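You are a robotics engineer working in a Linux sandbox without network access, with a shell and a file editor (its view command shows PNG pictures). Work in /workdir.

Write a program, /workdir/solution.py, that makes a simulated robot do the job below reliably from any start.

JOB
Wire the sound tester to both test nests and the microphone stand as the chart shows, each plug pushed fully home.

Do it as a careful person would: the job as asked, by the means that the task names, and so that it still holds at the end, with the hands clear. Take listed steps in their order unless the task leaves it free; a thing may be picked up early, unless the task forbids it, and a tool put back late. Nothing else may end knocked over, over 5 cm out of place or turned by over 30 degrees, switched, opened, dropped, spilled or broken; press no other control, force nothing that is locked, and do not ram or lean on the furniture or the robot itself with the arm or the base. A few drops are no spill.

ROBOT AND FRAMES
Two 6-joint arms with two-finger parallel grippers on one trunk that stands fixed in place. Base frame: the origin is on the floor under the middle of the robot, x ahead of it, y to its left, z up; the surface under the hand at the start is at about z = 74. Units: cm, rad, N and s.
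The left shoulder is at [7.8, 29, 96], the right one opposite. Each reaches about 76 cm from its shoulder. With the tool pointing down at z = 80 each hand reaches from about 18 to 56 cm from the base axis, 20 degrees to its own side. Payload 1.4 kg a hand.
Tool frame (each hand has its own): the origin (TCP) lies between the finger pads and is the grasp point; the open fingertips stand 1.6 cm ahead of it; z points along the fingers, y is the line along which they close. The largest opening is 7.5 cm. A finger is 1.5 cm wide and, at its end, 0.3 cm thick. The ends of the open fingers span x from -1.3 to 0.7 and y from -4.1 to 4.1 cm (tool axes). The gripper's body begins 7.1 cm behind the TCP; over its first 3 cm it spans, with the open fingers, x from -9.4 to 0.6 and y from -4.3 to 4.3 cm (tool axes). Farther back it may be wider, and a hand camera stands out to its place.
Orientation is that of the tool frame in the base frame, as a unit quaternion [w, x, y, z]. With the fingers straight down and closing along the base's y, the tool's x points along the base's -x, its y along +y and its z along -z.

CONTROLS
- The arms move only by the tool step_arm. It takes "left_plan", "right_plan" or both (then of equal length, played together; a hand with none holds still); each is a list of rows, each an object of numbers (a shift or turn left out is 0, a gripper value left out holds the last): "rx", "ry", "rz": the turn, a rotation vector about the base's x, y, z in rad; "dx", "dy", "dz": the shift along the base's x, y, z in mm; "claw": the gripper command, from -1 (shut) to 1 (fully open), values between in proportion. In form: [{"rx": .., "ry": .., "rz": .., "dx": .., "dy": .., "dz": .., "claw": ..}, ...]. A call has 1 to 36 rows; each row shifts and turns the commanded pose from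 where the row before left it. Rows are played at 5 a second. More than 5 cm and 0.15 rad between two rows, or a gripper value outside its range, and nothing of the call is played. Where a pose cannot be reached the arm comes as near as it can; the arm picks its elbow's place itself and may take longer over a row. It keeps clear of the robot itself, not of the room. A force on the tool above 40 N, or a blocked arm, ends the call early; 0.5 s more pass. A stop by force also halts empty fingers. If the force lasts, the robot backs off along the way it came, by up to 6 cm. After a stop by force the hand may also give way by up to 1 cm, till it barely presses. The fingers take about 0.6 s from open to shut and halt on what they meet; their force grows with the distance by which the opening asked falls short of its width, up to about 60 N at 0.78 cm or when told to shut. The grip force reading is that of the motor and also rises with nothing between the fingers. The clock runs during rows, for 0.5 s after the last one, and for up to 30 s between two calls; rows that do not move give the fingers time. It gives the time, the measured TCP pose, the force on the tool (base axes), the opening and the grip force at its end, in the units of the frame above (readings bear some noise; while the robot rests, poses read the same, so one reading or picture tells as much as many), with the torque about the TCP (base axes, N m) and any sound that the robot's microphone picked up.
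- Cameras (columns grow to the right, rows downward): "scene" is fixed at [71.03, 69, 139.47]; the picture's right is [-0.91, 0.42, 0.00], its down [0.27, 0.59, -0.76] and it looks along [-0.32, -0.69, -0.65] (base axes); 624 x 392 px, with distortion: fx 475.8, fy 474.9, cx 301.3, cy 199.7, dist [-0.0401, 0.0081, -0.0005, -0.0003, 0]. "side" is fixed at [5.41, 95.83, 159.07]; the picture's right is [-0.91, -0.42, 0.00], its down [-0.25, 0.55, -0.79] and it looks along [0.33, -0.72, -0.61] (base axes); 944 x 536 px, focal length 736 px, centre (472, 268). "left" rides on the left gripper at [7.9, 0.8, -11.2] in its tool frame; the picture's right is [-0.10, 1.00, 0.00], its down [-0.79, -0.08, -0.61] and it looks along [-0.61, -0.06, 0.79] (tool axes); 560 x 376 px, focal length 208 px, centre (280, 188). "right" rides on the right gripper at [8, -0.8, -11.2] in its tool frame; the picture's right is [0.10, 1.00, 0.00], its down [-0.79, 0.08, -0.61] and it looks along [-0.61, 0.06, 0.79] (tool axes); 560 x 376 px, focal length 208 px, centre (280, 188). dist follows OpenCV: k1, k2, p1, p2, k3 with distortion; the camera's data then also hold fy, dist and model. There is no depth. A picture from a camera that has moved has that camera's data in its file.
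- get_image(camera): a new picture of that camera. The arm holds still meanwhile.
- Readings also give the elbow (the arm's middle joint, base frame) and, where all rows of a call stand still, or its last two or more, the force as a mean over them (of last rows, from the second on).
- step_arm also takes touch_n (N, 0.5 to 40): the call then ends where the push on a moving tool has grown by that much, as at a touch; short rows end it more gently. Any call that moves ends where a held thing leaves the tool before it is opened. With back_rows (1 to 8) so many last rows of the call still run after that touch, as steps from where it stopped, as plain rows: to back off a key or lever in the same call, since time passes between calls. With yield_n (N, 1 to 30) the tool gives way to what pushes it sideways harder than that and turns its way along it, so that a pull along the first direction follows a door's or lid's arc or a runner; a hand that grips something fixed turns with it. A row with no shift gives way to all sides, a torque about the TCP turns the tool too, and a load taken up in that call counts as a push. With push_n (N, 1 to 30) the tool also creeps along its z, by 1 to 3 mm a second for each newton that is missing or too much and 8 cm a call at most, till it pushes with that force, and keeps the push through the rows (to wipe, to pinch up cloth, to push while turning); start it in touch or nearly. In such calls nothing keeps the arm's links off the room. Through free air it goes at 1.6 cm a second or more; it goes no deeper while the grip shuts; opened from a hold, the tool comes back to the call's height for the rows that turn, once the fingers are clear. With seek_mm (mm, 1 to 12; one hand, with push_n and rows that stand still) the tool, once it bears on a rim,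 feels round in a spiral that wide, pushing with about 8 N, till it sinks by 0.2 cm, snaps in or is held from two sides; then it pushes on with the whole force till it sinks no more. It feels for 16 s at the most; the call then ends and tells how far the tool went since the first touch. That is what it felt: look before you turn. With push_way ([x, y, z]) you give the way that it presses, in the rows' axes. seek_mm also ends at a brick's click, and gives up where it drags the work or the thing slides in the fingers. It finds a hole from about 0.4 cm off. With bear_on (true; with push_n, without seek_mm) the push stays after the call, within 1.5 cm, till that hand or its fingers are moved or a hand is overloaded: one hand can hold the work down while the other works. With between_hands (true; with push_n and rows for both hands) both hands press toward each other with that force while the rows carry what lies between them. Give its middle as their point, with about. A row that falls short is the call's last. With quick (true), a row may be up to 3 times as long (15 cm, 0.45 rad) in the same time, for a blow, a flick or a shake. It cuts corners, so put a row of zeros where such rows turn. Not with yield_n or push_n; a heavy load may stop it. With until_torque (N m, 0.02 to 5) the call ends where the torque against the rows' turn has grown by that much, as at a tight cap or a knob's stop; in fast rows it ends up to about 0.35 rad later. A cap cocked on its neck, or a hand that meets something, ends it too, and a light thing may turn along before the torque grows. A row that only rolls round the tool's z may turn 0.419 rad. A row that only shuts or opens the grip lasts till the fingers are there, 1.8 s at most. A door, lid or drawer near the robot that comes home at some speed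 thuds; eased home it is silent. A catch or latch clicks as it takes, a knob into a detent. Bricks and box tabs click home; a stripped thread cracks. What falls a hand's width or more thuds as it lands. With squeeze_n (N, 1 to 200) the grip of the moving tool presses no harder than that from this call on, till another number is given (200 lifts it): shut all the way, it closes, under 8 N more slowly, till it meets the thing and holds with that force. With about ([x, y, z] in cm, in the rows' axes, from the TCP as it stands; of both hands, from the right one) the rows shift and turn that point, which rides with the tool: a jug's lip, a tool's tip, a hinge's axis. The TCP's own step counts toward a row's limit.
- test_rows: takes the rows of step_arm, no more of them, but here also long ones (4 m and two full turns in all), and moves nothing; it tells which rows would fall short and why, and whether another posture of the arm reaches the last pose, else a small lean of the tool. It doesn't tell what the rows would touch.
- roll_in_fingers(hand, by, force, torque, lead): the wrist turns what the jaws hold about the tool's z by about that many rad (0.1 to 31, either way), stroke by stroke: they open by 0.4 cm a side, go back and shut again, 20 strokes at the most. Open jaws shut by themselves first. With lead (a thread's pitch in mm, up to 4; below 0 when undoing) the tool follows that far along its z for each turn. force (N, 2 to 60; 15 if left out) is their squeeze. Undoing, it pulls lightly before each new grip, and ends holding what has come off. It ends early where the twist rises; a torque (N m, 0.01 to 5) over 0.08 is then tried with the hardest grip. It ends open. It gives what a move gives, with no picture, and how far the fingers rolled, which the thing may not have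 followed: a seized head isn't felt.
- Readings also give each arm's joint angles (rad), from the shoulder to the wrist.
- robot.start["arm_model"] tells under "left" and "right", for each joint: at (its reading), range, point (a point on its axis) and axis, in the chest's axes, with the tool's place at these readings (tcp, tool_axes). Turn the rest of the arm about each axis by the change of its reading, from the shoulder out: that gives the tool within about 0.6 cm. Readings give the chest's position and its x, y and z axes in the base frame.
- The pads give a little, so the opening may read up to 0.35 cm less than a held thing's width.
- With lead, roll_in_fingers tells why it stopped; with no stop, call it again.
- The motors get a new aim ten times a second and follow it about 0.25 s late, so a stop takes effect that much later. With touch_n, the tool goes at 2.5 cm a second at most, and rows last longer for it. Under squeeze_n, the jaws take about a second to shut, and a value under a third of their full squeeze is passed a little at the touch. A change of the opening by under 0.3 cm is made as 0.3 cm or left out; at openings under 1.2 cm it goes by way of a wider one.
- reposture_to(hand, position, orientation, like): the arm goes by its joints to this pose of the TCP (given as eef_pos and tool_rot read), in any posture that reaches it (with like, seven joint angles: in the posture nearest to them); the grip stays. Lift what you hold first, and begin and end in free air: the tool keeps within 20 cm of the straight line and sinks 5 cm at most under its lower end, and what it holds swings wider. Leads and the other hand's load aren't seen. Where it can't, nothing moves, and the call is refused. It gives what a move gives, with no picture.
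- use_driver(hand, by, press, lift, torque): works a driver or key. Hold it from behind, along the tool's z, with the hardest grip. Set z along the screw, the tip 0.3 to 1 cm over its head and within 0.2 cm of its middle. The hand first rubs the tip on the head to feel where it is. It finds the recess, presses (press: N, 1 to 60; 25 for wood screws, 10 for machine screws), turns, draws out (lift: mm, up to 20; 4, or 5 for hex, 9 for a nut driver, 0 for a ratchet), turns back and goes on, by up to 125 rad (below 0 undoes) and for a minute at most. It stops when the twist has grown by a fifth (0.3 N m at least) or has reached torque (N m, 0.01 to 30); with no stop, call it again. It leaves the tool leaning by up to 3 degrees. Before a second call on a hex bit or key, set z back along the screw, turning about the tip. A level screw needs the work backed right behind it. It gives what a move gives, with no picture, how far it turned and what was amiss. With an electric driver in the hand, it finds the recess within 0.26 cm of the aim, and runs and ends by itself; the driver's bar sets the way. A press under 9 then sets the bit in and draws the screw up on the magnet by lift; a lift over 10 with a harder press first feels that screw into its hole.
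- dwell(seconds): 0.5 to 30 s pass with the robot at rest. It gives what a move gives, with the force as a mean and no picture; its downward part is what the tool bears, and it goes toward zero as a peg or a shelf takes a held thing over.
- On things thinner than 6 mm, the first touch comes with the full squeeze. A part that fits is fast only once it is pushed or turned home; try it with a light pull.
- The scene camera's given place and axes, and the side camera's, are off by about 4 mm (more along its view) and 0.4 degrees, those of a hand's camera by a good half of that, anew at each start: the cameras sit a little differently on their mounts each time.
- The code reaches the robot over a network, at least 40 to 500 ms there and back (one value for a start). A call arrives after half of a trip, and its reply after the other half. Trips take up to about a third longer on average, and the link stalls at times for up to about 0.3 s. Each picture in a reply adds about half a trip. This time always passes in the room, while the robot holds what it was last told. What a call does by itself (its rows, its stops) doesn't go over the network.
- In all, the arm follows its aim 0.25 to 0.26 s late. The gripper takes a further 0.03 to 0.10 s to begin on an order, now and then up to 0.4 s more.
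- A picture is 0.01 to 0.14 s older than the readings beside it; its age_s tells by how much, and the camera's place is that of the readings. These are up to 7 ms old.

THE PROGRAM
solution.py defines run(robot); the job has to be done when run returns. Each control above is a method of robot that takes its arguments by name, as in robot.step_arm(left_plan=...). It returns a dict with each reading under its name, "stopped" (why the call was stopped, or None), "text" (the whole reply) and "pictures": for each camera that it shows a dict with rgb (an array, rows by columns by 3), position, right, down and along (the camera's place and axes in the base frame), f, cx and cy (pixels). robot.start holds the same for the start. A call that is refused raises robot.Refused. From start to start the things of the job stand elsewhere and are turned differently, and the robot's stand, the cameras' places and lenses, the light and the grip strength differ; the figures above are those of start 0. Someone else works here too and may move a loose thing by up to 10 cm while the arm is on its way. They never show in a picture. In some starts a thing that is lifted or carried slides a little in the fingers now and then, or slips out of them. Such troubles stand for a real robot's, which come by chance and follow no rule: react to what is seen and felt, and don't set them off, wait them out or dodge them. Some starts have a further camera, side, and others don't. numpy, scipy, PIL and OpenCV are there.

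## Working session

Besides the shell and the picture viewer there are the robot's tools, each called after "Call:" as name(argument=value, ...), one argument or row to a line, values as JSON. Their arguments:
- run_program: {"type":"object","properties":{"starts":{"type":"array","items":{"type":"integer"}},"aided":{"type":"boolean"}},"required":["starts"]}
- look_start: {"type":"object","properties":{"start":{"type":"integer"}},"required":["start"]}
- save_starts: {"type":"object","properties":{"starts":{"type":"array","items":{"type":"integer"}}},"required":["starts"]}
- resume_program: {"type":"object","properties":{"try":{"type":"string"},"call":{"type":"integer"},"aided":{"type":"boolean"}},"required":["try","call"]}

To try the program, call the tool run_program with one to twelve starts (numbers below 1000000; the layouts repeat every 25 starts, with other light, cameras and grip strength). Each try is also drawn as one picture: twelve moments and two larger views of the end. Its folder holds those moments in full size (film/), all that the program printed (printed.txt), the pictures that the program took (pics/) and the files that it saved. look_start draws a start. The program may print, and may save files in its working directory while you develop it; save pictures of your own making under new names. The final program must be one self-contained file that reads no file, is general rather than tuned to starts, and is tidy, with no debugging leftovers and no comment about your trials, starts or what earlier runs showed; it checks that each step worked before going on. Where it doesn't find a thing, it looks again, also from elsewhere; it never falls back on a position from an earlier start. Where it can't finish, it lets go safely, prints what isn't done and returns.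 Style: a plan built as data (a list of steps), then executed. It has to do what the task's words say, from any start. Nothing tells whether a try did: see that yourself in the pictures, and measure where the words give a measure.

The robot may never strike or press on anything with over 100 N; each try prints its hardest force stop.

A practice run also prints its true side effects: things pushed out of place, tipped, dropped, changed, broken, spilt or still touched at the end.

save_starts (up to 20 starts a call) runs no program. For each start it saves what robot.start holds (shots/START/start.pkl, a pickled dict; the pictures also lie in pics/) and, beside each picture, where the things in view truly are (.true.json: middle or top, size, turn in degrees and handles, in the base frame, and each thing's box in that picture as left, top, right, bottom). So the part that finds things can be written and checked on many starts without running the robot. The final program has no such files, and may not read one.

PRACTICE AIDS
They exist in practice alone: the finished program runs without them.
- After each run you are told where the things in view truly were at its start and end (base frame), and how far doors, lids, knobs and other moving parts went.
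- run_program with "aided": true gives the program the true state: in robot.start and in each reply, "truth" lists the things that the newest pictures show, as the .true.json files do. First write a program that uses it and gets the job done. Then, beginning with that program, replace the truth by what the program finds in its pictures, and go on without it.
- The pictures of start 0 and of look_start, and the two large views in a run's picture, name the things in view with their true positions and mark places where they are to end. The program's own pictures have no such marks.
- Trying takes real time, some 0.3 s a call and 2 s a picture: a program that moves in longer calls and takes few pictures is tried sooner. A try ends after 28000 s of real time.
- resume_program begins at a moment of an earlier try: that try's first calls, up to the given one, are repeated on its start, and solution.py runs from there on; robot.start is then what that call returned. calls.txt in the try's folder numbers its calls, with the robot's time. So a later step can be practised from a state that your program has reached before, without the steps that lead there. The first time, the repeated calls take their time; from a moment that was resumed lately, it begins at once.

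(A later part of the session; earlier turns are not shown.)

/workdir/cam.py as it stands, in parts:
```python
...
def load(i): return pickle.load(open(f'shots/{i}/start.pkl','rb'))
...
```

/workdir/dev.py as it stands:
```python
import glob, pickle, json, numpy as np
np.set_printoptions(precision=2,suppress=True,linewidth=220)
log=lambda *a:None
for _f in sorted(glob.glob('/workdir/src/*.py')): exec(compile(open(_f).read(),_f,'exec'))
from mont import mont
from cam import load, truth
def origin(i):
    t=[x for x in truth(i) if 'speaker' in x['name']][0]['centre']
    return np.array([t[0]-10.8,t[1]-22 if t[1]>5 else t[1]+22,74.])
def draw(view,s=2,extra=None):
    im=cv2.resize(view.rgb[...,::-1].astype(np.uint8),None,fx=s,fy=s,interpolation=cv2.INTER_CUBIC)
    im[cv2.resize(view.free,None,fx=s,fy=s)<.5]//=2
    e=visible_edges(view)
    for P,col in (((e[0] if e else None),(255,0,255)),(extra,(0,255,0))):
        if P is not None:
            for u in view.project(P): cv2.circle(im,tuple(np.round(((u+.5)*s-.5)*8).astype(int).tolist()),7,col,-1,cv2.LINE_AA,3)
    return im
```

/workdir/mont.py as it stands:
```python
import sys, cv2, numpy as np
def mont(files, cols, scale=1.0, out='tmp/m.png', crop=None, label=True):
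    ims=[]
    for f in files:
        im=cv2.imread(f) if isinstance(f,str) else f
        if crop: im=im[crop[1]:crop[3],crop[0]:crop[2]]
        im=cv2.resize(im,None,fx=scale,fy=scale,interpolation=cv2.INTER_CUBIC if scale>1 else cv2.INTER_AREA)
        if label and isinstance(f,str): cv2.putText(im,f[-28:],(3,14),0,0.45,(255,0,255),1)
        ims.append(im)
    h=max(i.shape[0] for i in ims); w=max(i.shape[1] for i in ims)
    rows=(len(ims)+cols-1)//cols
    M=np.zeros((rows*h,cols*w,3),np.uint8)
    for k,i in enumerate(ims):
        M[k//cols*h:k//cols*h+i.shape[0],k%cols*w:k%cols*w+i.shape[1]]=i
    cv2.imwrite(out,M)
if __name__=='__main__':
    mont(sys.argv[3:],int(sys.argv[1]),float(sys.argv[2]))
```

```bash
cd /workdir && cat src/40_arm.py src/50_motion.py src/55_grips.py
```

```text
# ---------------------------------------------------------------- the arms

JOINTS = [0, 1, 3, 4, 5, 6]
FINGER = np.array([(0.56, 0, 1.6), (-0.5, 0, 1.6), (0.56, 0.3, 1.6), (-0.5, 0.3, 1.6), (0.56, 2.4, -5.2), (0.6, 0, -7.1),
                   (0.6, 2.5, -7.1), (-8.2, 0, -7.1), (-8.2, 2.5, -7.1), (-2.4, 0.5, -0.5), (-4.1, 1.0, -2.5)])
FINGER_LINES = np.array([((0.55, 2.39, -5.16), (0.56, 0.735, -1.23)), ((0.56, 0.735, -1.23), (0.56, 0.25, 1.49)),
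                         ((-0.85, -0.02, 1.25), (-4.12, 0.165, -2.5))])
PALM = np.array(list(itertools.product(np.linspace(-9.4, 0.6, 4), (-4.3, 0, 4.3), (-7.1, -9.0, -11.0, -13.0))))
WRIST = np.array([-4.4, 0, -16.65])


def gripper_parts(opening):
    """Corners of the two fingers and of the palm, in the tool's frame."""
    return [(FINGER + [0, opening / 2, 0]) * [1, side, 1] for side in (-1, 1)] + [PALM]


class Arm:
    """One arm's kinematics: as its motors read them, and as they truly are in the station's frame."""

    def __init__(self, name, start):
        model, chest = start["arm_model"][name], np.array(start["chest position"])
        axes = np.array(start["chest axes"])
        self.name, self.side = name, 1 if name == "left" else -1
        self.zero, self.limits = np.array(model["at"])[JOINTS], np.array(model["range"])[JOINTS]
        self.pivots = chest + np.array(model["point"])[JOINTS] @ axes
        self.axes = unit(np.array(model["axis"])[JOINTS] @ axes)
        self.tool = chest + model["tcp"] @ axes, Rotation.from_matrix((model["tool_axes"] @ axes).T).as_matrix()
        self.take_reading(start)
        camera, (p, R, _) = View(start["pictures"][name]), self.as_read(self.q)
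        self.mount = self.given_mount = R.T @ (camera.p - p), R.T @ camera.R
        self.mount_quality = 0.3
        self.errors = np.zeros(10)  # of the six joints, then the base's place and heading in the station's frame
        self.doubt = np.diag([0.04] * 6 + [1.0, 1.0, 0.7, 0.01]) ** 2
        self.seen_at = self.q
        self.command = p, R
        self.sag = np.zeros(6)  # what the joints need on top of their aim to carry the arm

    def take_reading(self, reply):
        w, *xyz = reply[self.name + "_tool_rot"]
        self.q = self.solve(np.array(reply[self.name + "_eef_pos"]), Rotation.from_quat([*xyz, w]).as_matrix(),
                            np.array(reply[self.name + "_joint angles"])[JOINTS], self.as_read)[0]
        self.opening = reply[self.name + "_opening"]

    def as_read(self, q):
        """The tool's place, axes and Jacobian in the base frame."""
        R, shift, pivots, axes = np.eye(3), np.zeros(3), [], []
        for pivot, axis, angle in zip(self.pivots, self.axes, q - self.zero):
            pivots.append(R @ pivot + shift)
            axes.append(R @ axis)
            R = R @ turn(axis * angle)
            shift = pivots[-1] - R @ pivot
        p = R @ self.tool[0] + shift
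        return p, R @ self.tool[1], np.c_[np.cross(axes, p - pivots), axes].T

    def truly(self, q):
        """The tool's place, axes and Jacobian in the station's frame."""
        p, R, J = self.as_read(q + self.errors[:6])
        base = turn(UP * self.errors[9])
        return base @ p + self.errors[6:9], base @ R, np.r_[base @ J[:3], base @ J[3:]]

    @property
    def pose(self):
        return self.truly(self.q)[:2]

    def solve(self, p, R, q, model=None):
        """Joint angles for a pose, and by how much they miss it."""
        scale = np.repeat([1.0, 20.0], 3)
        for _ in range(30):
            now_p, now_R, J = (model or self.truly)(q)
            miss = np.r_[p - now_p, turn_between(now_R, R)] * scale
            if np.linalg.norm(miss) < 0.003:
                break
            J = J * scale[:, None]
            step = np.linalg.solve(J.T @ J + 0.3 * np.eye(6), J.T @ miss)
            q = np.clip(q + step * min(1, 0.4 / np.abs(step).max()), *self.limits.T)
        return q, np.linalg.norm(miss)

    def from_base(self, point):
        return turn(UP * self.errors[9]) @ point + self.errors[6:9]

    def bearing(self, point):
        """The heading from the shoulder to a point."""
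        x, y, _ = point - self.from_base(self.pivots[0])
        return np.arctan2(y, x)

    def reaches(self, pose, margin=0.05):
        """Whether a pose lies within the joints' ranges, and not too far across in front of the trunk."""
        q, miss = self.solve(*pose, self.zero)
        across = -self.side * wrap(self.bearing(pose[0] + pose[1] @ WRIST) - self.errors[9])
        return miss < 0.05 and np.abs(q[:, None] - self.limits).min() > margin and across < 1.05 - margin

    def bulk(self, p, R, opening):
        """Points on the gripper, and on the wrist's motor, which stands out in the arm's plane."""
        wrist = p + R @ WRIST
        aside = heading(self.bearing(wrist) + np.pi / 2)
        axis = unit(np.cross(R[:, 2], aside))
        motor = [wrist + s * axis + 3 * turn(axis * k * np.pi / 4) @ aside for s in (4, 7, 10) for k in range(8)]
        return np.r_[p + np.concatenate(gripper_parts(opening)) @ R.T, motor]

    def fit_mount(self, picture):
        """Find how the camera sits on the hand from the outline of the empty fingers; the best fit is kept."""
        view, shares = View(picture), np.linspace(0.15, 0.85, 10)[:, None, None]
        start, run = FINGER_LINES[:, 0] + [0, self.opening / 2, 0], FINGER_LINES[:, 1] - FINGER_LINES[:, 0]
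        points, tangents = (np.concatenate([m * [1, side, 1] for side in (1, -1)]).reshape(-1, 3)
                            for m in (start + shares * run, unit(run) + 0 * shares))

        def mount(x):
            return self.given_mount[0] + x[:3], turn(x[3:]) @ self.given_mount[1]

        x = np.zeros(6)
        for reach in (12, 8, 5, 3, 2):
            view.p, view.R = mount(x)
            pixels, normals = across(view, points, tangents)
            offset, weights = find_edges(view, pixels, normals, reach)
            x, _, error = fit_edges(lambda x: view.project(points, *mount(x)), x, np.zeros(6),
                                    np.diag(np.repeat([0.25, 0.003], 3) ** -2.0), pixels + offset[:, None] * normals,
                                    normals, weights, 0.35 * reach + 0.3)
        quality = np.mean((np.abs(error) < 0.5) * weights)
        if quality > self.mount_quality:
            self.mount, self.mount_quality = mount(x), quality

    def place_camera(self, view):
        p, R, _ = self.truly(self.q)
        view.p, view.R = p + R @ self.mount[0], R @ self.mount[1]

    def own_view(self, picture):
        """The hand's picture, placed in the station's frame, with the gripper masked out."""
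        view = View(picture)
        R = view.R @ self.given_mount[1].T
        self.q = self.solve(view.p - R @ self.given_mount[0], R, self.q, self.as_read)[0]
        for part in gripper_parts(self.opening):
            hull = cv2.convexHull(view.project(part, *self.mount).astype(np.int32))
            cv2.fillConvexPoly(view.free, hull, 0)
        view.free = cv2.erode(view.free, np.ones((5, 5)))
        self.place_camera(view)
        return view

    def locate(self, view, loaded=False):
        """Place the view by the station in it, and learn the arm's errors from that unless the arm is bent by a load."""
        drift = 0.002 ** 2 + 0.012 ** 2 * np.linalg.norm(self.q - self.seen_at) + 0.015 ** 2 * loaded
        doubt = self.doubt + np.diag([drift] * 6 + [0] * 4)
        p, _, J = self.truly(self.q)
        H = np.c_[J, np.eye(6)[:, :3], np.r_[np.cross(UP, p - self.errors[6:9]), UP]]
        before = H @ doubt @ H.T
        fits = []
        for reaches, by_colour in (((3, 2, 2), False), ((8, 5, 3, 2, 2), False), ((8, 5, 3, 2, 2), True)):
            self.place_camera(view)
            fits.append(register(view, p, before, reaches, by_colour) + (view.p, view.R))
            if len(fits) > 1 and max(fit[0] for fit in fits) > 0.7:
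                break
        quality, change, after, view.p, view.R = max(fits, key=lambda fit: fit[0])
        if quality < 0.58:
            self.place_camera(view)
        elif not loaded:
            gain = doubt @ H.T @ np.linalg.inv(before)
            self.errors = self.errors + gain @ change
            self.doubt, self.seen_at = doubt - gain @ (before - after) @ gain.T, self.q
        return quality

    def pose_in(self, view):
        """The tool's pose as the view's place gives it."""
        R = view.R @ self.mount[1].T
        return view.p - R @ self.mount[0], R


# ---------------------------------------------------------------- motion

STIFFNESS = np.array([80.0, 80, 80, 10, 10, 10]) * 100  # N cm per rad
PLAY = np.array([8.0, 15, 14, 15, 11, 11]) / 1000  # rad by which friction keeps a joint behind its command


class Stopped(Exception):
    """A move ended before its last row."""


def claw(opening):
    return float(np.clip(opening / 3.75 - 1, -1, 1))


def glide(arm, start, end, speed):
    """Poses from start to end, one for each row, easing in and out. Wide turns go the way that the joints can."""
    shift, spin = end[0] - start[0], turn_between(start[1], end[1])
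    first, last = (arm.solve(*pose, arm.zero)[0] for pose in (start, end))
    wide = np.linalg.norm(spin) > 1.2
    angle = max(np.linalg.norm(spin), wide * np.abs(last - first).max())
    count = int(np.ceil(1.3 * max(np.linalg.norm(shift) / speed, angle / min(0.05 * speed, 0.13), 0.1)))
    shares = [t - 0.3 * np.sin(2 * np.pi * t) / (2 * np.pi) for t in np.arange(1, count + 1) / count]
    return [(start[0] + s * shift, arm.truly(first + s * (last - first))[1] if wide else turn(s * spin) @ start[1])
            for s in shares]


class Rig:
    """Moves the arms in the station's frame, making up for their softness and friction."""

    def __init__(self, robot):
        self.robot = robot
        self.arms = [Arm(name, robot.start) for name in HANDS]
        self.snapped = False

    def take(self, reply):
        self.snapped |= "heard: snap" in reply["text"]
        for arm in self.arms:
            arm.take_reading(reply)

    def send(self, arm, rows, **options):
        for first in range(0, len(rows), 36):
            reply = self.robot.step_arm(**{arm.name + "_plan": rows[first:first + 36]}, **options)
            self.take(reply)
            if reply["stopped"]:
                arm.command = arm.as_read(arm.q)[:2]
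                raise Stopped(reply["stopped"])

    def grip(self, arm, *openings, squeeze=200):
        self.send(arm, [{"claw": claw(opening)} for opening in openings] + [{"dx": 0.0}] * 3, squeeze_n=squeeze)

    def play(self, arm, angles, opening=None):
        """Command these joint angles, one set a row, then let the arm settle."""
        rows = []
        for q in angles:
            p, R, _ = arm.as_read(np.clip(q, *arm.limits.T))
            shift, spin = p - arm.command[0], turn_between(arm.command[1], R)
            count = int(max(np.linalg.norm(shift) / 4.9, np.linalg.norm(spin) / 0.148)) + 1
            rows += [dict(zip(("dx", "dy", "dz", "rx", "ry", "rz"), (np.r_[10 * shift, spin] / count).tolist()))] * count
            arm.command = p, R
        if opening is not None:
            rows[0] = dict(rows[0], claw=claw(opening))
        self.send(arm, rows + [{"dx": 0.0}] * 2)

    def lead(self, arm, poses):
        """Commands that take the arm through the poses, the last aim, and which way each joint ends up going."""
        q, anchor, way, angles = arm.q, arm.q, np.zeros(6), []
        for p, R in poses:
            q = arm.solve(p, R, q)[0]
            moved = np.abs(q - anchor) > 0.002
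            way, anchor = np.where(moved, np.sign(q - anchor), way), np.where(moved, q, anchor)
            angles.append(q + arm.sag + way * PLAY)
        return angles, q, way

    def move(self, arm, *waypoints, speed=3.5, opening=None, within=None, free=True):
        """Go through the waypoints; with within, correct the last till it is met to so many cm."""
        for _ in range(5):
            stops = (arm.pose,) + waypoints
            poses = [pose for start, end in zip(stops, stops[1:]) for pose in glide(arm, start, end, speed)]
            angles, aim, way = self.lead(arm, poses)
            self.play(arm, angles, opening)
            if free:
                arm.sag = np.clip(arm.sag + 0.7 * (aim - arm.q) * np.abs(way), -0.08, 0.08)
            miss = np.linalg.norm(arm.pose[0] - waypoints[-1][0])
            if within is None or miss < within:
                break
            waypoints, opening = waypoints[-1:], None
        return miss

    def press(self, arm, poses, forces, point=np.zeros(3), way=-UP):
        """Go through the poses, one a row, pushing this way at a point of the tool with these forces."""
        angles = self.lead(arm, poses)[0]
        _, R, J = arm.truly(arm.q)
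        give = J.T @ np.r_[way, np.cross(R @ point, way)] / STIFFNESS
        self.play(arm, [q + force * give for q, force in zip(angles, forces)])

    def picture(self, camera):
        reply = self.robot.get_image(camera=camera)
        self.snapped |= "heard: snap" in reply["text"]
        return reply["pictures"][camera]

    def look(self, arm, loaded=False):
        view = arm.own_view(self.picture(arm.name))
        view.quality = arm.locate(view, loaded)
        return view


# ---------------------------------------------------------------- grips

OPEN = 2.6  # cm between the fingers on their way to a plug


@dataclass(frozen=True)
class Grip:
    """A way to take a lying plug from above."""
    pitch: float
    pin_ahead: bool = False

    def pose(self, plug):
        """The tool's pose with the fingertips on the ground on both sides of the plug."""
        x, y, _ = plug.way if self.pin_ahead else -plug.way
        R = tool_axes(np.arctan2(y, x), self.pitch)
        p = plug.middle - 1.1 * R[:, 2]
        p[2] = plug.middle[2] - PLUG_RADIUS[plug.colour] - (FINGER[:2] @ R[2]).min() + 0.1
        return p, R

    def fits(self, arm, plug, seated, margin=0.05):
        """Whether the arm can take a plug so, clear of the station and of the plugs in the seated sockets."""
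        p, R = self.pose(plug)
        bulk = arm.bulk(p, R, OPEN)
        ground = ground_height(bulk, 0.6 + 5 * margin, seated)
        return ((bulk[:, 2] > ground + 0.5)[ground > plug.middle[2]].all()
                and arm.reaches((p, R), margin) and arm.reaches((p + 6 * UP, R), 0.01))


PLUGGING_GRIP = Grip(np.radians(-32))  # with the plug upright, the hand and its camera then clear the bench
CARRYING_GRIPS = [Grip(pitch, pin_ahead) for pin_ahead in (False, True) for pitch in (0.0, 0.3, -0.3, 0.6, 0.9)]


def holds(arm, plug):
    return arm.opening > 2 * PLUG_RADIUS[plug.colour] - 0.4


def plugging_axes(arm, socket):
    return tool_axes(arm.bearing(socket_place(socket)), PLUGGING_GRIP.pitch + np.pi / 2)


def free_spots(views, lead, plug):
    """Poses on the bench to which a plug can be taken, the best first: clear, and with the cable straight behind."""
    anchor = socket_place(lead.seated[0]) if lead.seated else plug.at(-14)
    spots, costs = [], []
    for x, y, yaw in itertools.product(np.arange(-29, -13, 1.5), np.arange(-38, 31, 2.0), np.arange(-6, 7) / 4):
        spot = Plug(plug.colour, np.array([x, y, PLUG_RADIUS[plug.colour]]), -heading(yaw), plug.score)
        distance = np.linalg.norm(spot.nose - plug.nose)
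        if 2 < distance < 32 and lead.strain(spot) < 0.92:
            bend = wrap(np.arctan2(*(anchor - spot.middle)[1::-1]) - yaw)
            spots.append(spot)
            costs.append(0.1 * distance + 0.05 * abs(y - lead.place[1]) + 0.5 * abs(yaw) + 4 * max(abs(bend) - 0.15, 0)
                         + 0.5 * np.linalg.norm(spot.way - plug.way) + 15 * max(lead.strain(spot) - 0.75, 0))
    areas = np.array([beside(spot, np.arange(-4, 2, 0.4), np.arange(-2.4, 2.5, 0.4)) for spot in spots])
    return [spots[i] for i in np.argsort(costs + 40 * clutter(views, areas).mean(1))]


@dataclass
class Fetch:
    """A way to fetch an end of a lead: to take it up as it lies, or by way of a spot on the bench."""
    end: int
    arm: Arm
    grip: Grip
    spot: Plug = None
    keep: bool = True  # else it is left at the spot, for another grip or the other arm
```

```bash
cd /workdir && cat src/58_insertion.py src/60_job.py
```

```text
# ---------------------------------------------------------------- plugging in

class Insertion:
    """Takes a held plug from the bench into a socket.

    Offsets are those of the pin's tip from the socket: ahead in the arm's plane, aside, and up."""

    SHIFTS = np.arange(-0.8, 1.3, 0.025)
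    AIMS = np.arange(-1.0, 1.01, 0.025)

    def __init__(self, rig, arm, colour, socket):
        self.rig, self.arm, self.place = rig, arm, socket_place(socket)
        lying = Plug(colour, UP * PLUG_RADIUS[colour], heading(0))
        p, R = PLUGGING_GRIP.pose(lying)
        self.held = self.nominal = lying.moved(-R.T @ p, R.T)  # in the tool's frame
        self.shift, self.corners = 0.0, []
        bearing = arm.bearing(self.place)
        self.axes = np.array([heading(bearing), heading(bearing + np.pi / 2), UP])
        self.R = plugging_axes(arm, socket)
        self.length = PIN_LENGTH[colour]

    def pose(self, offset, R=None):
        R = self.R if R is None else R
        return self.place + np.asarray(offset) @ self.axes - R @ self.held.tip, R

    def offset(self, pose=None):
        p, R = pose or self.arm.pose
        return self.axes @ (p + R @ self.held.tip - self.place)

    def look(self, force=0.0):
        """The offset as the hand's camera shows it, else as the joints do."""
        view = self.rig.look(self.arm, loaded=force > 0)
        if not holds(self.arm, self.held):
            raise Setback("the plug has slipped out")
        if not force:
            self.corners = self.corners[-1:] + [nose_corners(view, self.arm.mount, self.nominal, self.SHIFTS)]
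            evidence = np.min(self.corners, 0) * np.where(np.abs(self.SHIFTS - self.shift) < 0.15, 1.0, 0.7)
            if evidence.max() > 12:
                self.shift = self.SHIFTS[evidence.argmax()]
                self.held = replace(self.nominal, nose=self.nominal.at(self.shift))
        offset = self.offset(self.arm.pose_in(view)) if view.quality > 0.58 else self.offset() + UP * 0.025 * force
        log('      F%2d q%.2f' % (force, view.quality), 'seen', offset, check_held(self, view))  #D
        return offset

    def approach(self):
        p, R = self.arm.pose
        self.rig.move(self.arm, (p + 7 * UP, R), speed=1.5)
        self.look()
        half_turned = tool_axes(self.arm.bearing(self.place), 0.4)
        self.rig.move(self.arm, self.pose((-16, 0, 5), half_turned), self.pose((-6, 0, 4)), speed=2.5)
        self.look()
        self.rig.move(self.arm, self.pose((0, 0, 1.6)), speed=1.5)
        self.look()

    def line_up(self, ahead):
        """Bring the tip just over the socket. Sideways it is moved by the wrist, as the first joint has play."""
        aside = self.offset()[1]
        self.rig.move(self.arm, self.pose((ahead, aside if abs(aside) < 0.4 else 0, 0.9)), speed=1)
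        for _ in range(4):
            aside = self.look()[1]
            if abs(aside) < 0.06:
                break
            _, R, J = self.arm.truly(self.arm.q)
            first_joint = np.linalg.solve(J, np.c_[np.r_[-aside * self.axes[1], 0, 0, 0], np.r_[np.cross(R @ self.held.tip, UP), UP]])[0]
            self.R = turn(UP * np.clip(-first_joint[0] / first_joint[1], -0.04, 0.04)) @ self.R
            self.rig.move(self.arm, self.pose((ahead, 0, self.offset()[2] - 0.1)))
        self.rig.move(self.arm, self.pose((ahead, self.offset()[1], 0.25)), speed=0.5)

    def push(self, offset, forces, wiggle=0.0):
        lean = 0.35 * np.clip((forces[-1] - 12) / 16, 0, 1)
        tilts = [wiggle * heading(angle) @ self.axes for angle in np.arange(6 * (wiggle > 0)) * np.pi / 2]
        poses = [self.pose(offset)] * len(forces) + [self.pose(offset, turn(tilt) @ self.R) for tilt in tilts + [np.zeros(3)]]
        self.rig.press(self.arm, poses, np.pad(forces, (0, len(tilts) + 1), "edge"), self.held.tip, unit(lean * self.axes[0] - UP))

    def find_hole(self):
        """Set the tip down at the likeliest places in turn till it sinks in; gives the offset there, or None."""
        belief = np.exp(-0.5 * (self.AIMS / 0.12) ** 2) + 0.08 * np.exp(-0.5 * (self.AIMS / 0.4) ** 2)
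        for _ in range(10):
            ahead = self.AIMS[ndimage.gaussian_filter1d(belief, 4).argmax()]
            self.line_up(ahead)
            offset = self.offset() * [0, 1, 0] + [ahead, 0, -0.2]
            log('     peck %.2f from' % ahead, self.offset())  #D
            self.push(offset, [0, 2, 4, 6])
            seen = self.look(6)
            if 0.1 < -seen[2] < 0.35:
                self.push(offset + [0, 0, -0.2], [8, 10], 0.02)
                seen = self.look(10)
            if -seen[2] >= 0.35:
                return np.r_[seen[0], self.offset()[1], seen[2]]
            belief = belief * (1 - 0.9 * np.exp(-((self.AIMS - seen[0]) / 0.16) ** 4 - (seen[1] / 0.16) ** 2))
            self.push(self.offset() * [1, 1, 0], [3, 0])
            self.rig.move(self.arm, self.pose(self.offset() * [1, 1, 0] + [0, 0, 1.3]), speed=0.7, free=False)
        return None

    def push_home(self, offset):
        """Push harder and harder, following the plug down, till it snaps in; then press it once more."""
        force, snapped = 9, False
        for _ in range(20):
            snapped, (ahead, _, height) = self.rig.snapped, self.offset()
            aim = [(ahead + offset[0]) / 2, offset[1], height - 0.15]
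            self.push(aim, [force - 1.5, force], 0.0015 * force * (force > 12 and not snapped))
            log('      push %d' % force, self.offset(), (self.axes @ SPY.last[self.arm.name + '_force']).round())  #D
            if snapped or force > 29:
                break
            force += 3 * (height - self.offset()[2] < 0.3 and not self.rig.snapped)
        log('     snapped', self.rig.snapped, force)  #D
        self.push(np.r_[offset[:2], self.offset()[2] + 0.015 * force], [0.6 * force, 0.3 * force, 0])

    def withdraw(self):
        offset = self.offset()
        self.rig.grip(self.arm, 2.2)
        self.rig.move(self.arm, self.pose(offset + [-5, 0, 2]), speed=1.5, free=False)
        log('     after', self.rig.look(self.arm).quality, SPY.pic)  #D
        self.rig.move(self.arm, self.pose(offset + [-14, 0, 9], tool_axes(self.arm.bearing(self.place), 0.5)))

    def carry_out(self):
        """True if the plug is home and let go; else it is still held, clear of the station."""
        self.approach()
        self.rig.snapped = False
        try:
            offset = self.find_hole()
            if offset is not None:
                self.push_home(offset)
        except Stopped as stop:
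            print(stop)
        if self.rig.snapped:
            self.withdraw()
            return True
        offset = self.offset() * [1, 1, 0]
        self.rig.move(self.arm, self.pose(offset + [0, 0, 3]), speed=0.7, free=False)
        self.rig.move(self.arm, self.pose((-6, 0, 4)), self.pose((-18, 0, 5), tool_axes(self.arm.bearing(self.place), 0.2)), speed=2.5)
        return False


# ---------------------------------------------------------------- the job

LOOKOUTS = [(-19, 14, 21), (-19, -20, 21), (-14, -3, 17), (-24, -3, 18), (-16, 28, 19), (-16, -35, 19)]


class Setback(Exception):
    """A step didn't work and has to be tried afresh."""


class Job(Rig):
    def __init__(self, robot):
        super().__init__(robot)
        self.leads = [Lead(sockets) for sockets in CHART]
        self.views = []  # of the bench as it is now
        self.fixed_cameras = [name for name in robot.start["pictures"] if name not in HANDS]

    # ------------------------------------------------------------ getting about

    def travel(self, arm, p, R, opening=OPEN):
        """Take a hand to a pose over the top of everything, after clearing the other out of its way."""
        other = self.arms[arm.side > 0]
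        if arm.side * (min(p[1], arm.pose[0][1], key=lambda y: arm.side * y) - other.pose[0][1]) < 30:
            self.park(other)
        now, axes = arm.pose
        floor = ground_height(now) + 14
        self.move(arm, *[(now + UP * (floor - now[2]), axes)] * int(now[2] < floor - 2),
                  *[(p + UP * (14 - p[2]), R)] * int(p[2] < 12), (p, R), opening=opening)

    def park(self, arm):
        p = arm.from_base(np.array([24.0, arm.side * 38, BENCH + 24]))
        now, axes = arm.pose
        if np.linalg.norm(now - p) > 3:
            self.move(arm, (now + UP * max(14 - now[2], 0), axes), (p, tool_axes(arm.errors[9] + arm.side * 0.3, 0)))

    def arms_near(self, point):
        return sorted(self.arms, key=lambda arm: abs(wrap(arm.bearing(point) - arm.errors[9])))

    def look_from(self, place, pitches=(-0.1, 0.1, 0.3), arm=None):
        p = np.array(place, float)
        arm = arm or self.arms_near(p)[0]
        poses = [(p, tool_axes(0, pitch)) for pitch in pitches]
        self.travel(arm, *next((pose for pose in poses if arm.reaches(pose)), poses[-1]))
        return self.look(arm)

    # ------------------------------------------------------------ finding things

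    def locate_station(self):
        pictures = self.robot.start["pictures"]
        for arm in self.arms:
            arm.fit_mount(pictures[arm.name])
        for reach in (None, 24, 36):
            if reach:
                for arm in self.arms:
                    self.move(arm, (np.array([reach, arm.side * (60 - reach), BENCH + 24]), tool_axes(0, 0.2)))
                pictures = {name: self.picture(name) for name in pictures}
            views = [View(pictures[name]) for name in self.fixed_cameras]
            views += [arm.own_view(pictures[arm.name]) for arm in self.arms]
            base = next((base for base in map(find_station, views) if base is not None), None)
            if base is not None:
                self.views = []
                for arm in self.arms:
                    arm.errors[6:] = base
                    self.views.append(arm.own_view(pictures[arm.name]))
                    arm.locate(self.views[-1])
                self.follow_leads([plug for view in self.views for plug in find_plugs(view)])
                return True
        return False

    def calibrate(self, arm):
        """Learn the arm's errors from a view of the station with the hand held as for plugging."""
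        y = (arm.from_base(np.array([45.0, arm.side * 18, 0]))[1] - 3 + arm.side * 14) / 2
        self.travel(arm, np.array([-9, y, 16.0]), tool_axes(0, 1.0), opening=7.5)
        arm.fit_mount(self.picture(arm.name))
        return self.look(arm).quality > 0.58 or self.look_from((-14, y, 17), (0.5,), arm).quality > 0.58

    def follow_leads(self, plugs, colours=()):
        """Update the leads of each colour that is seen in full, and of these colours anyway; gives the former."""
        whole = set()
        for colour in PLUG_RADIUS:
            leads = [lead for lead in self.leads if lead.colour == colour]
            shares = share_out(leads, distinct(plug for plug in plugs if plug.colour == colour)[:6])
            if all(plug and plug.score > SURE for share in shares for plug in share):
                whole.add(colour)
            if colour in whole or colour in colours:
                for lead, share in zip(leads, shares):
                    lead.loose = [new or old and replace(old, score=0.0) for old, new in zip(lead.loose, share)]
        return whole

    def survey(self, *wanted):
        """Look over the bench, from more and more places, till the loose ends of the wanted leads are found."""
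        colours, plugs, self.views = {lead.colour for lead in wanted}, [], []
        for place in sorted(LOOKOUTS[:2], key=lambda place: abs(place[1] - wanted[0].place[1])) + LOOKOUTS[2:]:
            self.views.append(self.look_from(place))
            plugs += find_plugs(self.views[-1])
            if colours <= self.follow_leads(plugs):
                break
        else:
            self.follow_leads(plugs, colours)
        log('  survey', len(self.views), [round(v.quality, 2) for v in self.views], check_leads(self))  #D

    # ------------------------------------------------------------ handling plugs

    @property
    def seated(self):
        return [socket for lead in self.leads for socket in lead.seated]

    def touch_down(self, arm, p, R):
        """Set the fingertips on the bench; False if something holds them off."""
        self.move(arm, (p + 1.2 * UP, R), speed=2, within=0.2)
        self.press(arm, [(p + height * UP, R) for height in (0.7, 0.3, 0.0, -0.25)], [0, 0, 1, 3])
        log('    contact', arm.pose[0] - p, SPY.last[arm.name + '_force'])  #D
        self.press(arm, [arm.pose], [1])
        return np.linalg.norm(arm.pose[0] - p) < 0.9

    def pick(self, arm, grip, lead, end):
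        """Take an end of a lead from where it lies."""
        plug = lead.loose[end]
        p, R = grip.pose(plug)
        self.travel(arm, p + 5 * UP, R)
        view = self.look(arm)
        seen = min(find_plugs(view, [plug.colour]), key=lambda new: np.linalg.norm(new.middle - plug.middle), default=None)
        if not seen or np.linalg.norm(seen.middle - plug.middle) > 2.5 or seen.way @ plug.way < 0.6:
            raise Setback("the plug isn't where it was")
        plug = lead.loose[end] = seen
        log('    above q%.2f' % view.quality, check_plug(plug))  #D
        if not grip.fits(arm, plug, self.seated, 0.01):
            raise Setback("the plug has moved out of reach")
        self.busy = arm
        if not self.touch_down(arm, *grip.pose(plug)):
            raise Setback("the fingers can't get down to the plug")
        self.grip(arm, 0)
        log('    shut %.2f' % arm.opening)  #D
        if not holds(arm, plug):
            raise Setback("the fingers missed the plug")

    def carry(self, arm, grip, spot):
        """Lift a held plug and bring it just over a spot."""
        p, R = grip.pose(spot)
        now, axes = arm.pose
        top = max(p[2] + 3, now[2] + 1)
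        self.move(arm, (np.r_[now[:2], top], axes), (np.r_[p[:2], top], R), (p + 1.2 * UP, R), speed=2)
        if not holds(arm, spot):
            raise Setback("the plug has slipped out")

    def put_down(self, arm, grip, spot):
        self.carry(arm, grip, spot)
        p, R = grip.pose(spot)
        self.press(arm, [(p + height * UP, R) for height in (0.7, 0.3)], [0, 0])
        self.grip(arm, OPEN)
        self.move(arm, (p + 6 * UP, R), speed=2, free=False)

    def roll_over(self, arm, grip, spot):
        """Change to the plugging grip without giving the springy cable time to pull the plug away.

        The hand tilts about the plug in a light hold, then lets it drop flat between the fingers for an instant."""
        self.carry(arm, grip, spot)
        self.grip(arm, 0, squeeze=3)
        if not self.touch_down(arm, *grip.pose(spot)):
            raise Setback("the plug can't be laid on the bench")
        stage(self, arm, spot, 'down')  #D
        poses = [Grip(pitch).pose(spot) for pitch in np.arange(PLUGGING_GRIP.pitch, grip.pitch, 0.06)[::-1]]
        self.press(arm, [(p - 0.15 * UP, R) for p, R in poses], [3] * len(poses))
        self.grip(arm, 2 * PLUG_RADIUS[spot.colour] + 0.4, 0)
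        stage(self, arm, spot, 'regrip')  #D
        if not holds(arm, spot):
            raise Setback("the plug has got away")

    def arms_for(self, socket):
        place = socket_place(socket)
        near, far = self.arms_near(place)
        able = abs(wrap(far.bearing(place) - far.errors[9])) < 0.68 and far.reaches((place + 4 * UP, plugging_axes(far, socket)))
        return [near, far] if able else [near]

    def ways_to_fetch(self, lead, socket):
        """The ways to get a loose end of the lead nearer to the socket, the best first."""
        def fits(grip, arm, plug, margin):
            return grip.fits(arm, plug, self.seated, margin)

        arms, side = self.arms_for(socket), np.sign(socket_place(socket)[1] - lead.place[1])
        crowds = {end: crowding(self.views, plug) for end, plug in enumerate(lead.loose) if plug and plug.score > 0}
        ends = sorted(crowds, key=lambda end: (max(crowds[end], 0.1), -side * lead.loose[end].middle[1]))
        log('   ends', ends, 'crowd', np.array([crowds[e] for e in ends]))  #D
        for end, arm in itertools.product(ends, arms):
            if not lead.seated and crowds[end] < 0.1 and fits(PLUGGING_GRIP, arm, lead.loose[end], 0.08):
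                yield Fetch(end, arm, PLUGGING_GRIP)
        for end in ends:
            spots = free_spots(self.views, lead, lead.loose[end])
            for arm, grip in itertools.product(arms + [arm for arm in self.arms if arm not in arms], CARRYING_GRIPS):
                if fits(grip, arm, lead.loose[end], 0.12):
                    keep = arm in arms and not grip.pin_ahead
                    next_arm, next_grip = (arm, PLUGGING_GRIP) if keep else (arms[0], CARRYING_GRIPS[0])
                    spot = next((spot for spot in spots[:2000] if fits(grip, arm, spot, 0.05)
                                 and fits(next_grip, next_arm, spot, 0.15 if keep else 0.25)), None)
                    if spot:
                        yield Fetch(end, arm, grip, spot, keep)

    def attempt(self, lead, socket, fetch):
        end, arm, grip = fetch.end, fetch.arm, fetch.grip
        log('   roll' if fetch.keep and fetch.spot else '   direct' if fetch.keep else '   relocate', arm.name, '%.1f' % grip.pitch, grip.pin_ahead, check_plug(lead.loose[end]), *(['->', fetch.spot.nose, fetch.spot.way] if fetch.spot else []))  #D
        self.pick(arm, grip, lead, end)
        if fetch.spot:
            (self.roll_over if fetch.keep else self.put_down)(arm, grip, fetch.spot)
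            lead.loose[end] = fetch.spot
        if fetch.keep:
            plug = lead.loose[end]
            if Insertion(self, arm, plug.colour, socket).carry_out():
                lead.seated.append(socket)
                del lead.loose[end]
            else:
                self.put_down(arm, PLUGGING_GRIP, plug)

    def connect(self, lead, socket):
        """Bring a loose end of the lead home in the socket."""
        tried = []
        for _ in range(5):
            log('== %s t=%.0f' % (socket, SPY.time))  #D
            self.busy = None
            try:
                self.survey(lead)
                fetch = next((way for way in self.ways_to_fetch(lead, socket)
                              if not any((way.arm, way.grip) == (arm, grip) and np.linalg.norm(lead.loose[way.end].middle - place) < 1.5
                                         for arm, grip, place in tried)), None)
                if not fetch:
                    return False
                tried.append((fetch.arm, fetch.grip, lead.loose[fetch.end].middle))
                self.attempt(lead, socket, fetch)
            except (Setback, Stopped) as trouble:
                print(f"{socket}: {trouble}")
                log('   SETBACK', trouble)  #D
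                self.recover()
            if socket in lead.seated:
                return True
        return False

    def recover(self):
        """Let go, rise, and bring each command back in step with its arm."""
        for arm in self.arms:
            try:
                if arm is self.busy:
                    self.grip(arm, OPEN)
                    p, R = arm.pose
                    self.move(arm, (p + UP * max(ground_height(p, 4.0) + 9 - p[2], 0), R), speed=1.5, free=False)
                p, R, _ = arm.as_read(arm.q)
                self.take(self.robot.reposture_to(hand=arm.name, position=p.tolist(),
                                                  orientation=np.roll(Rotation.from_matrix(R).as_quat(), 1).tolist()))
                arm.command = p, R
            except (Stopped, self.robot.Refused) as trouble:
                print(f"{arm.name} arm: {trouble}")


def run(robot):
    robot = spy(robot)  #D
    job = Job(robot)
    if not job.locate_station():
        print("Not done: the tester wasn't found.")
        return
    for arm in job.arms:
        job.calibrate(arm)
    job.survey(*job.leads)
    plan = []
    for lead in job.leads:
        y = np.mean([plug.middle[1] for plug in lead.loose if plug] or lead.place[1])
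        plan += [(lead, socket) for socket in sorted(lead.sockets, key=lambda name: abs(socket_place(name)[1] - y))]
    for lead, socket in plan:
        if not job.connect(lead, socket):
            print("Not done:", socket)
    for y in (17, -3, -25):  #D
        log('  final', job.look_from((-12, y, 13), (0.7,)).quality, SPY.pic)  #D
    for arm in job.arms:
        job.park(arm)
    finish(job)  #D
```

```bash
cd /workdir && cat exp/dbg.py; cat att.py blk.py v.py a19.py; ls; ls runs 2>/dev/null | tail -5; ls tries 2>/dev/null | tail
```

```text
import pickle, time
np.set_printoptions(precision=2,suppress=True,linewidth=220)
LOG=open('out.txt','w')
def log(*a): print(*a,file=LOG,flush=True)
SPY=None
def things(r):
    t=r.get('truth',[]); return t['things'] if isinstance(t,dict) else t
class Spy:
    def __init__(s,robot):
        s.r=robot; s.start=robot.start; s.Refused=robot.Refused; s.n=0; s.truth=things(robot.start); s.time=0; s.last=robot.start; s.keep=[]; s.calls=[]
        sp=[x for x in s.truth if 'speaker' in x['name']]
        s.o=np.array([sp[0]['centre'][0]-10.8,sp[0]['centre'][1]-22 if sp[0]['centre'][1]>5 else sp[0]['centre'][1]+22,74.]) if sp else None
    def __getattr__(s,k):
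        def f(**kw):
            r=getattr(s.r,k)(**kw); s.n+=1
            if r.get('stopped'): log('STOP',s.n,r['stopped'][:110])
            s.calls.append((s.n,k,kw,{a:b for a,b in r.items() if a not in ('pictures','truth','text')}))
            if s.n%20==0: pickle.dump(s.calls,open('calls.pkl','wb'))
            for l in r['text'].split('\n'):
                if 'stops so far' in l: continue
                if not l.startswith(('left','right','chest','time')) and k!='get_image': log('     TEXT',s.n,l[:200])
                elif 'heard' in l: log('     TEXT',s.n,k,l[:200])
            if k=='get_image': s.truth=things(r); s.pic=s.n
            else: s.last=r; s.time=r['time']
            return r
        return f
def spy(robot):
    global SPY
    SPY=Spy(robot); look=Rig.look
    def spied(self,arm,loaded=False):
        v=look(self,arm,loaded); SPY.keep.append(dict(n=SPY.n,arm=arm.name,p=v.p,R=v.R,q=v.quality,opening=arm.opening,mount=arm.mount,pose=arm.pose,truth=SPY.truth,o=SPY.o,errors=arm.errors,joints=arm.q))
        if len(SPY.keep)%10==0: pickle.dump(SPY.keep,open('keep.pkl','wb'))
        return v
    Rig.look=spied
    return SPY
def true_near(colour,point):
    T=[dict(x,c=np.array(x['centre'])-SPY.o) for x in SPY.truth if x['name']==colour+' plug'] if SPY.o is not None else []
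    return min(T,key=lambda x:np.linalg.norm(x['c']-point),default=None)
def centre(p): return p.at((PIN_LENGTH[p.colour]-4)/2)
def check_plug(p):
    yaw=np.degrees(np.arctan2(-p.way[1],-p.way[0])); t=true_near(p.colour,centre(p))
    s='#%d %s(%.1f,%.1f,%d)%.2f'%(SPY.pic,p.colour[0],*p.nose[:2],yaw,p.score)
    if t: s+=' err %s %d tilt %d'%(centre(p)-t['c'],(yaw-t['yaw']-90+90)%180-90,t['tilt'])
    return s
def check_leads(job):
    return '#%d '%SPY.pic+' | '.join(l.colour[0]+' '+' '.join('-' if p is None else '(%.0f,%.0f,%d)%.1f'%(*p.nose[:2],np.degrees(np.arctan2(-p.way[1],-p.way[0])),p.score) for p in l.loose) for l in job.leads if l.loose)
def check_held(ins,view):
    p,R=ins.arm.pose_in(view); est=ins.held.moved(p,R); t=true_near(est.colour,centre(est))
    s='#%d sh %.2f e%.0f op %.2f rd %s F %s rot %s'%(SPY.pic,ins.shift,ins.corners[-1].max(),ins.arm.opening,ins.offset(),(ins.axes@SPY.last[ins.arm.name+'_force']).round(),(ins.axes@np.degrees(turn_between(ins.R,R))).round(1))
    if t: s+=' | true-est %s tilt %d'%(ins.axes@(t['c']-centre(est)),t['tilt'])
    return s
def stage(job,arm,spot,name):
    v=job.look(arm,loaded=True); t=true_near(spot.colour,centre(spot))
    if t:
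        d=t['c']-centre(spot); yaw=np.degrees(np.arctan2(-spot.way[1],-spot.way[0]))
        log('     %s #%d along %.2f aside %.2f up %.2f yaw %d tilt %d op %.2f f %.1f'%(name,SPY.pic,d@spot.way,d@np.cross(UP,spot.way),d[2],(yaw-t['yaw'])%180-90,t['tilt'],arm.opening,SPY.last[arm.name+'_finger_force']),'hand',arm.pose[0]-PLUGGING_GRIP.pose(spot)[0] if name[0]=='r' else '')
def finish(job):
    pickle.dump(SPY.calls,open('calls.pkl','wb'))
    pickle.dump(SPY.keep,open('keep.pkl','wb')); job.picture('scene')
    log('END t=%.0f'%SPY.time,[(l.sockets,len(l.seated)) for l in job.leads if l.loose])
    if SPY.o is not None: log(*['%s%s t%d'%(x['name'][0],np.array(x['centre'])-SPY.o,x['tilt']) for x in SPY.truth if 'plug' in x['name']])
"att.py run [starts] [all]: one line for each attempt that wasn't clean"
import glob,re,sys,math
for d in sorted(glob.glob('runs/*%s_start*'%sys.argv[1]),key=lambda d:int(d.split('start')[1])):
    st=d.split('start')[1]
    if len(sys.argv)>2 and sys.argv[2]!='-' and st not in sys.argv[2].split(','): continue
    clean=0
    for b in open(d+'/out.txt').read().split('== ')[1:]:
        L=b.split('\n'); name=L[0].split(' t=')[0].replace('tester','T').replace('nest ','N').replace('AUDIO','A').replace('POWER','P').replace(' ','')
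        s=''
        for x in L:
            m=re.match(r' +(roll|direct|relocate) (\w)\w+ (\S+) (\w+) #(\d+) \w\((.*?)\)',x)
            if m:
                s+='%s %s %s%s #%s (%s)'%(m.group(1)[:3],m.group(2),m.group(3),'P'*(m.group(4)=='True'),m.group(5),m.group(6)); t=re.search(r'tilt (\d+)',x); s+=' t'+t.group(1) if t else ''
                if '->' in x:
                    v=[float(v) for v in re.findall(r'-?[\d.]+',x.split('->')[1])]; s+='>(%.0f,%.0f,%.0f)'%(v[0],v[1],math.degrees(math.atan2(-v[4],-v[3])))
            m=re.match(r' +contact \[(.*?)\]',x)
            if m: v=[float(v) for v in m.group(1).split()]; s+=' c%.1f'%v[2]+('/%.1f'%math.hypot(*v[:2]))*(math.hypot(*v[:2])>.45)
            m=re.match(r' +shut (\S+)',x)
            if m: s+=' o'+m.group(1)
            m=re.match(r' +(down|regrip) #(\d+) along (\S+) aside (\S+) up (\S+) yaw (\S+) tilt (\d+) op (\S+)',x)
            if m: s+=' |%s a%.1f u%.1f t%s'%(m.group(1)[0],float(m.group(3)),float(m.group(5)),m.group(7))
        T=re.findall(r'sh (\S+) e(\d+).*true-est \[(.*?)\] tilt (\d+)',b)
        pk=b.count('peck'); ok='snapped True' in b
        if len(T)>2: s+=' |sh%s e%s x%s t%s pk%d'%(T[2][0],T[2][1],T[2][2].split()[0],T[2][3],pk)
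        ev=[re.sub(r'stopped in row|the force on the tool passed its limit at|\(the readings.*|the plug |the fingers ','',x.strip())[:44] for x in L if 'SETBACK' in x or x.startswith('STOP') or ('TEXT' in x and 'snap' not in x and 'stopped' not in x)]
        if ok and pk<3 and not ev and len(sys.argv)<4: clean+=1; continue
        print(st,name,s,'OK' if ok else '',';'.join(ev[:2]).replace('SETBACK','!'))
    print(st,'clean',clean)
"blk.py run start socket-prefix [occurrence] [maxlines]"
import sys,glob,re
d=sorted(glob.glob('runs/*%s_start%s'%tuple(sys.argv[1:3])))[-1]
B=[b for b in open(d+'/out.txt').read().split('\n== ') if b.lstrip('= ').startswith(sys.argv[3])]
for b in ([B[int(i)] for i in sys.argv[4].split(',')] if len(sys.argv)>4 else B):
    L=[re.sub(r'np.float64\((.*?)\)',r'\1',re.sub(' +',' ',l)).replace('[ ','[').replace(' ]',']')[:170] for l in b.split('\n') if 'stops so far' not in l]
    print('\n'.join(L[:int(sys.argv[5]) if len(sys.argv)>5 else 60]))
"view pictures: v.py cols scale [cx0,y0,x1,y1] run:start:n[,n..] ...   (picture at or before call n; suffix + for the first after)"
import sys,glob,os
from mont import *
def pics(d):
    F=sorted((int(os.path.basename(f).split('_')[0]),f) for f in glob.glob(d+'/pics/*.png')); F=[f for k,f in F if k]
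    N=[int(l.split()[0]) for l in open(d+'/calls.txt') if 'get_image' in l]
    return list(zip(N,F))
if __name__=='__main__':
  fs=[]; a=sys.argv[3:]; crop=None
  if a[0].startswith('c'): crop=tuple(map(int,a[0][1:].split(','))); a=a[1:]
  for x in a:
    run,st,ns=x.split(':'); P=pics(sorted(glob.glob('runs/*%s_start%s'%(run,st)))[-1])
    for n in ns.split(','):
        k,f=[p for p in P if p[0]>int(n[:-1])][0] if n[-1]=='+' else [p for p in P if p[0]<=int(n)][-1]
        im=cv2.imread(f)
        if crop: im=im[crop[1]:crop[3],crop[0]:crop[2]].copy()
        cv2.putText(im,'%s:%d %s'%(st,k,f.split('_')[-1][0]),(3,13),0,.45,(255,0,255),1); fs.append(im)
  mont(fs,int(sys.argv[1]),float(sys.argv[2]))
from dev import *
import sys,re
def calls(run,st): return pickle.load(open(glob.glob('runs/*%s_start%s/calls.pkl'%(run,st))[0],'rb'))
def show(run,st,n0,n1,hand):
    for n,k,kw,r in calls(run,st):
        if n0<=n<=n1 and k=='step_arm' and hand+'_plan' in kw:
            w,*x=r[hand+'_tool_rot']; R=Rotation.from_quat([*x,w]).as_matrix(); p=np.array(r[hand+'_eef_pos']); rows=kw[hand+'_plan']
            print(st,n,len(rows),'cmd',np.array([sum(x.get(k,0) for x in rows) for k in ('dx','dy','dz')]).round()/10,'p',p.round(1),'cam',(p+R@[7.9,0,-11.2]).round(),'q',np.array(r[hand+'_joint angles'])[JOINTS],'F',np.array(r[hand+'_force']).round())
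if __name__=='__main__':
    show('013',10,466,473,'left'); show('013',11,157,158,'right'); show('013',17,254,260,'right'); show('013',13,349,353,'left')
    print(np.array(load(0)['arm_model']['left']['range'])[JOINTS].T)
__pycache__
a1.py
a10.py
a11.py
a12.py
a13.py
a14.py
a15.py
a16.py
a17.py
a18.py
a19.py
a2.py
a3.py
a4.py
a5.py
a6.py
a7.py
a8.py
a9.py
att.py
blk.py
cam.py
dev.py
exp
ins.py
kin.py
mk.sh
mont.py
pics
rolls.py
runs
shots
solution.py
src
src_011
start0
tmp
v.py
013_start17
013_start18
013_start19
013_start20
013_start7
```

View /workdir/start0/pics/000_side.png

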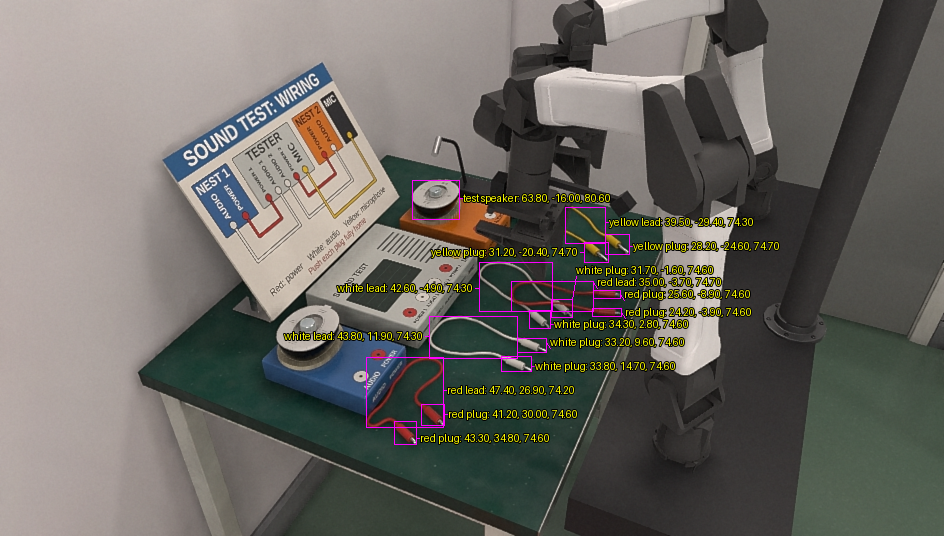

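```bash
cd /workdir && cat dev.py | head -40; python3 blk.py 013 10 'tester POWER 1' 0 30; python3 - <<'E'
import pickle,glob
K=pickle.load(open(glob.glob('runs/*013_start10/keep.pkl')[0],'rb')) if 0 else None
E
cat shots/3/pics/000_left.true.json | head -c 900
```

```text
import glob, pickle, json, numpy as np
np.set_printoptions(precision=2,suppress=True,linewidth=220)
log=lambda *a:None
for _f in sorted(glob.glob('/workdir/src/*.py')): exec(compile(open(_f).read(),_f,'exec'))
from mont import mont
from cam import load, truth
def origin(i):
    t=[x for x in truth(i) if 'speaker' in x['name']][0]['centre']
    return np.array([t[0]-10.8,t[1]-22 if t[1]>5 else t[1]+22,74.])
def draw(view,s=2,extra=None):
    im=cv2.resize(view.rgb[...,::-1].astype(np.uint8),None,fx=s,fy=s,interpolation=cv2.INTER_CUBIC)
    im[cv2.resize(view.free,None,fx=s,fy=s)<.5]//=2
    e=visible_edges(view)
    for P,col in (((e[0] if e else None),(255,0,255)),(extra,(0,255,0))):
        if P is not None:
            for u in view.project(P): cv2.circle(im,tuple(np.round(((u+.5)*s-.5)*8).astype(int).tolist()),7,col,-1,cv2.LINE_AA,3)
    return im
tester POWER 1 t=62
 survey 1 [0.85] #38 r (-23,16,-12)1.0 | r (-24,-15,15)1.0 (-26,-10,14)1.0 | y (-13,-33,11)1.0 (-12,-38,11)0.8 | w (-17,10,-19)1.0 (-19,5,-19)0.9 | w (-12,-2,-26)0.9 (-15
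 ends [0] crowd [0.]
 roll left 0.0 False #38 r(-23.3,16.3,-12)0.99 err [0.01 0.06 -0.4] 4 tilt 72 -> [-23. 10. 0.6] [-0.97 -0.25 -0.]
 above q0.82 #40 r(-23.1,16.3,-14)1.05 err [0.17 0.02 -0.4] 2 tilt 72
 contact [-0.08 0.12 -0.1] [0.0, -0.4, 7.2]
 shut 1.08
 contact [-0.13 -0.05 -0.1] [0.1, 1.5, 7.7]
 down #50 along 0.26 aside 0.01 up 0.40 yaw 2 tilt 72 op 1.15 f 6.8 hand 
 regrip #53 along -0.25 aside 0.03 up -0.00 yaw 0 tilt 90 op 1.08 f 52.9 hand [0.14 0.07 0.23]
 F 0 q0.91 seen [-23.67 -1.88 2.49] #55 sh 0.00 e52 op 1.08 rd [-23.67 -1.88 2.49] F [-0. -1. -2.] rot [-16.3 89.5 16.1] | true-est [0.01 0.06 -0.16] tilt 91
 F 0 q0.89 seen [-6.5 0.1 4.01] #57 sh -0.05 e43 op 1.08 rd [-6.5 0.1 4.01] F [-0. 1. 2.] rot [0.1 0.7 0.5] | true-est [0.12 0.01 -0.01] tilt 2
 F 0 q0.85 seen [-0.17 0. 1.55] #59 sh -0.05 e29 op 1.08 rd [-0.17 0. 1.55] F [-3. -1. 0.] rot [-0.2 0.3 -0.1] | true-est [0.06 -0.02 0.05] tilt 1
 F 0 q0.83 seen [-0.11 0.05 0.75] #61 sh -0.05 e31 op 1.08 rd [-0.11 0.05 0.75] F [-1. 0. 1.] rot [-0.1 0.4 0.1] | true-est [0.08 0.05 0.05] tilt 1
 peck 0.00 from [0.16 0.01 0.43]
 F 6 q0.81 seen [-0.13 -0.04 -0.36] #64 sh -0.05 e31 op 1.08 rd [-0.24 -0.03 -0.48] F [-0. -0. 9.] rot [-0. 0.1 -0.5] | true-est [0.13 0.04 -0.04] tilt 1
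 push 9 [-0.32 -0.02 -0.72] [-2. -1. 12.]
 TEXT 66 heard: snap
 push 12 [-0.46 -0.07 -1.28] [-3. -0. 14.]
 push 12 [-0.51 -0.02 -1.35] [-4. 0. 18.]
 snapped True 12
 after 0.8275862068965517 71
{"time_s": 0.0, "things": [{"name": "red lead", "centre": [48.3, 20.1, 75.8], "corners": [[47.7, 26.3, 75.7], [42.8, 25.2, 74.6], [50.0, 16.4, 78.1], [53.2, 16.1, 76.4]], "top_z": 78.3, "box": [325, 154, 374, 198]}, {"name": "red plug", "centre": [40.5, 24.8, 74.6], "size": [1.2, 1.2, 5.0], "yaw": -81.0, "tilt": 90, "foot_top_z": [74.0, 75.2], "box": [367, 132, 374, 154]}, {"name": "red plug", "centre": [41.4, 19.7, 74.6], "size": [1.2, 1.2, 5.0], "yaw": -81.0, "tilt": 90, "foot_top_z": [74.0, 75.2], "box": [342, 138, 348, 159]}, {"name": "white lead", "centre": [37.1, 10.7, 74.3], "corners": [[41.8, 14.7, 74.2], [28.6, 11.5, 74.6], [29.7, 6.5, 74.6], [43.2, 9.4, 74.2]], "top_z": 74.6, "box": [277, 90, 324, 160]}, {"name": "white plug", "centre": [26.1, 11.0, 74.6], "size": [1.2, 1.2, 5.4], "yaw": -78.0, "tilt": 90, "foot_top_z": [74.0, 75.2], "box": [296, 56, 307, 91]}, {"name": "white 
```

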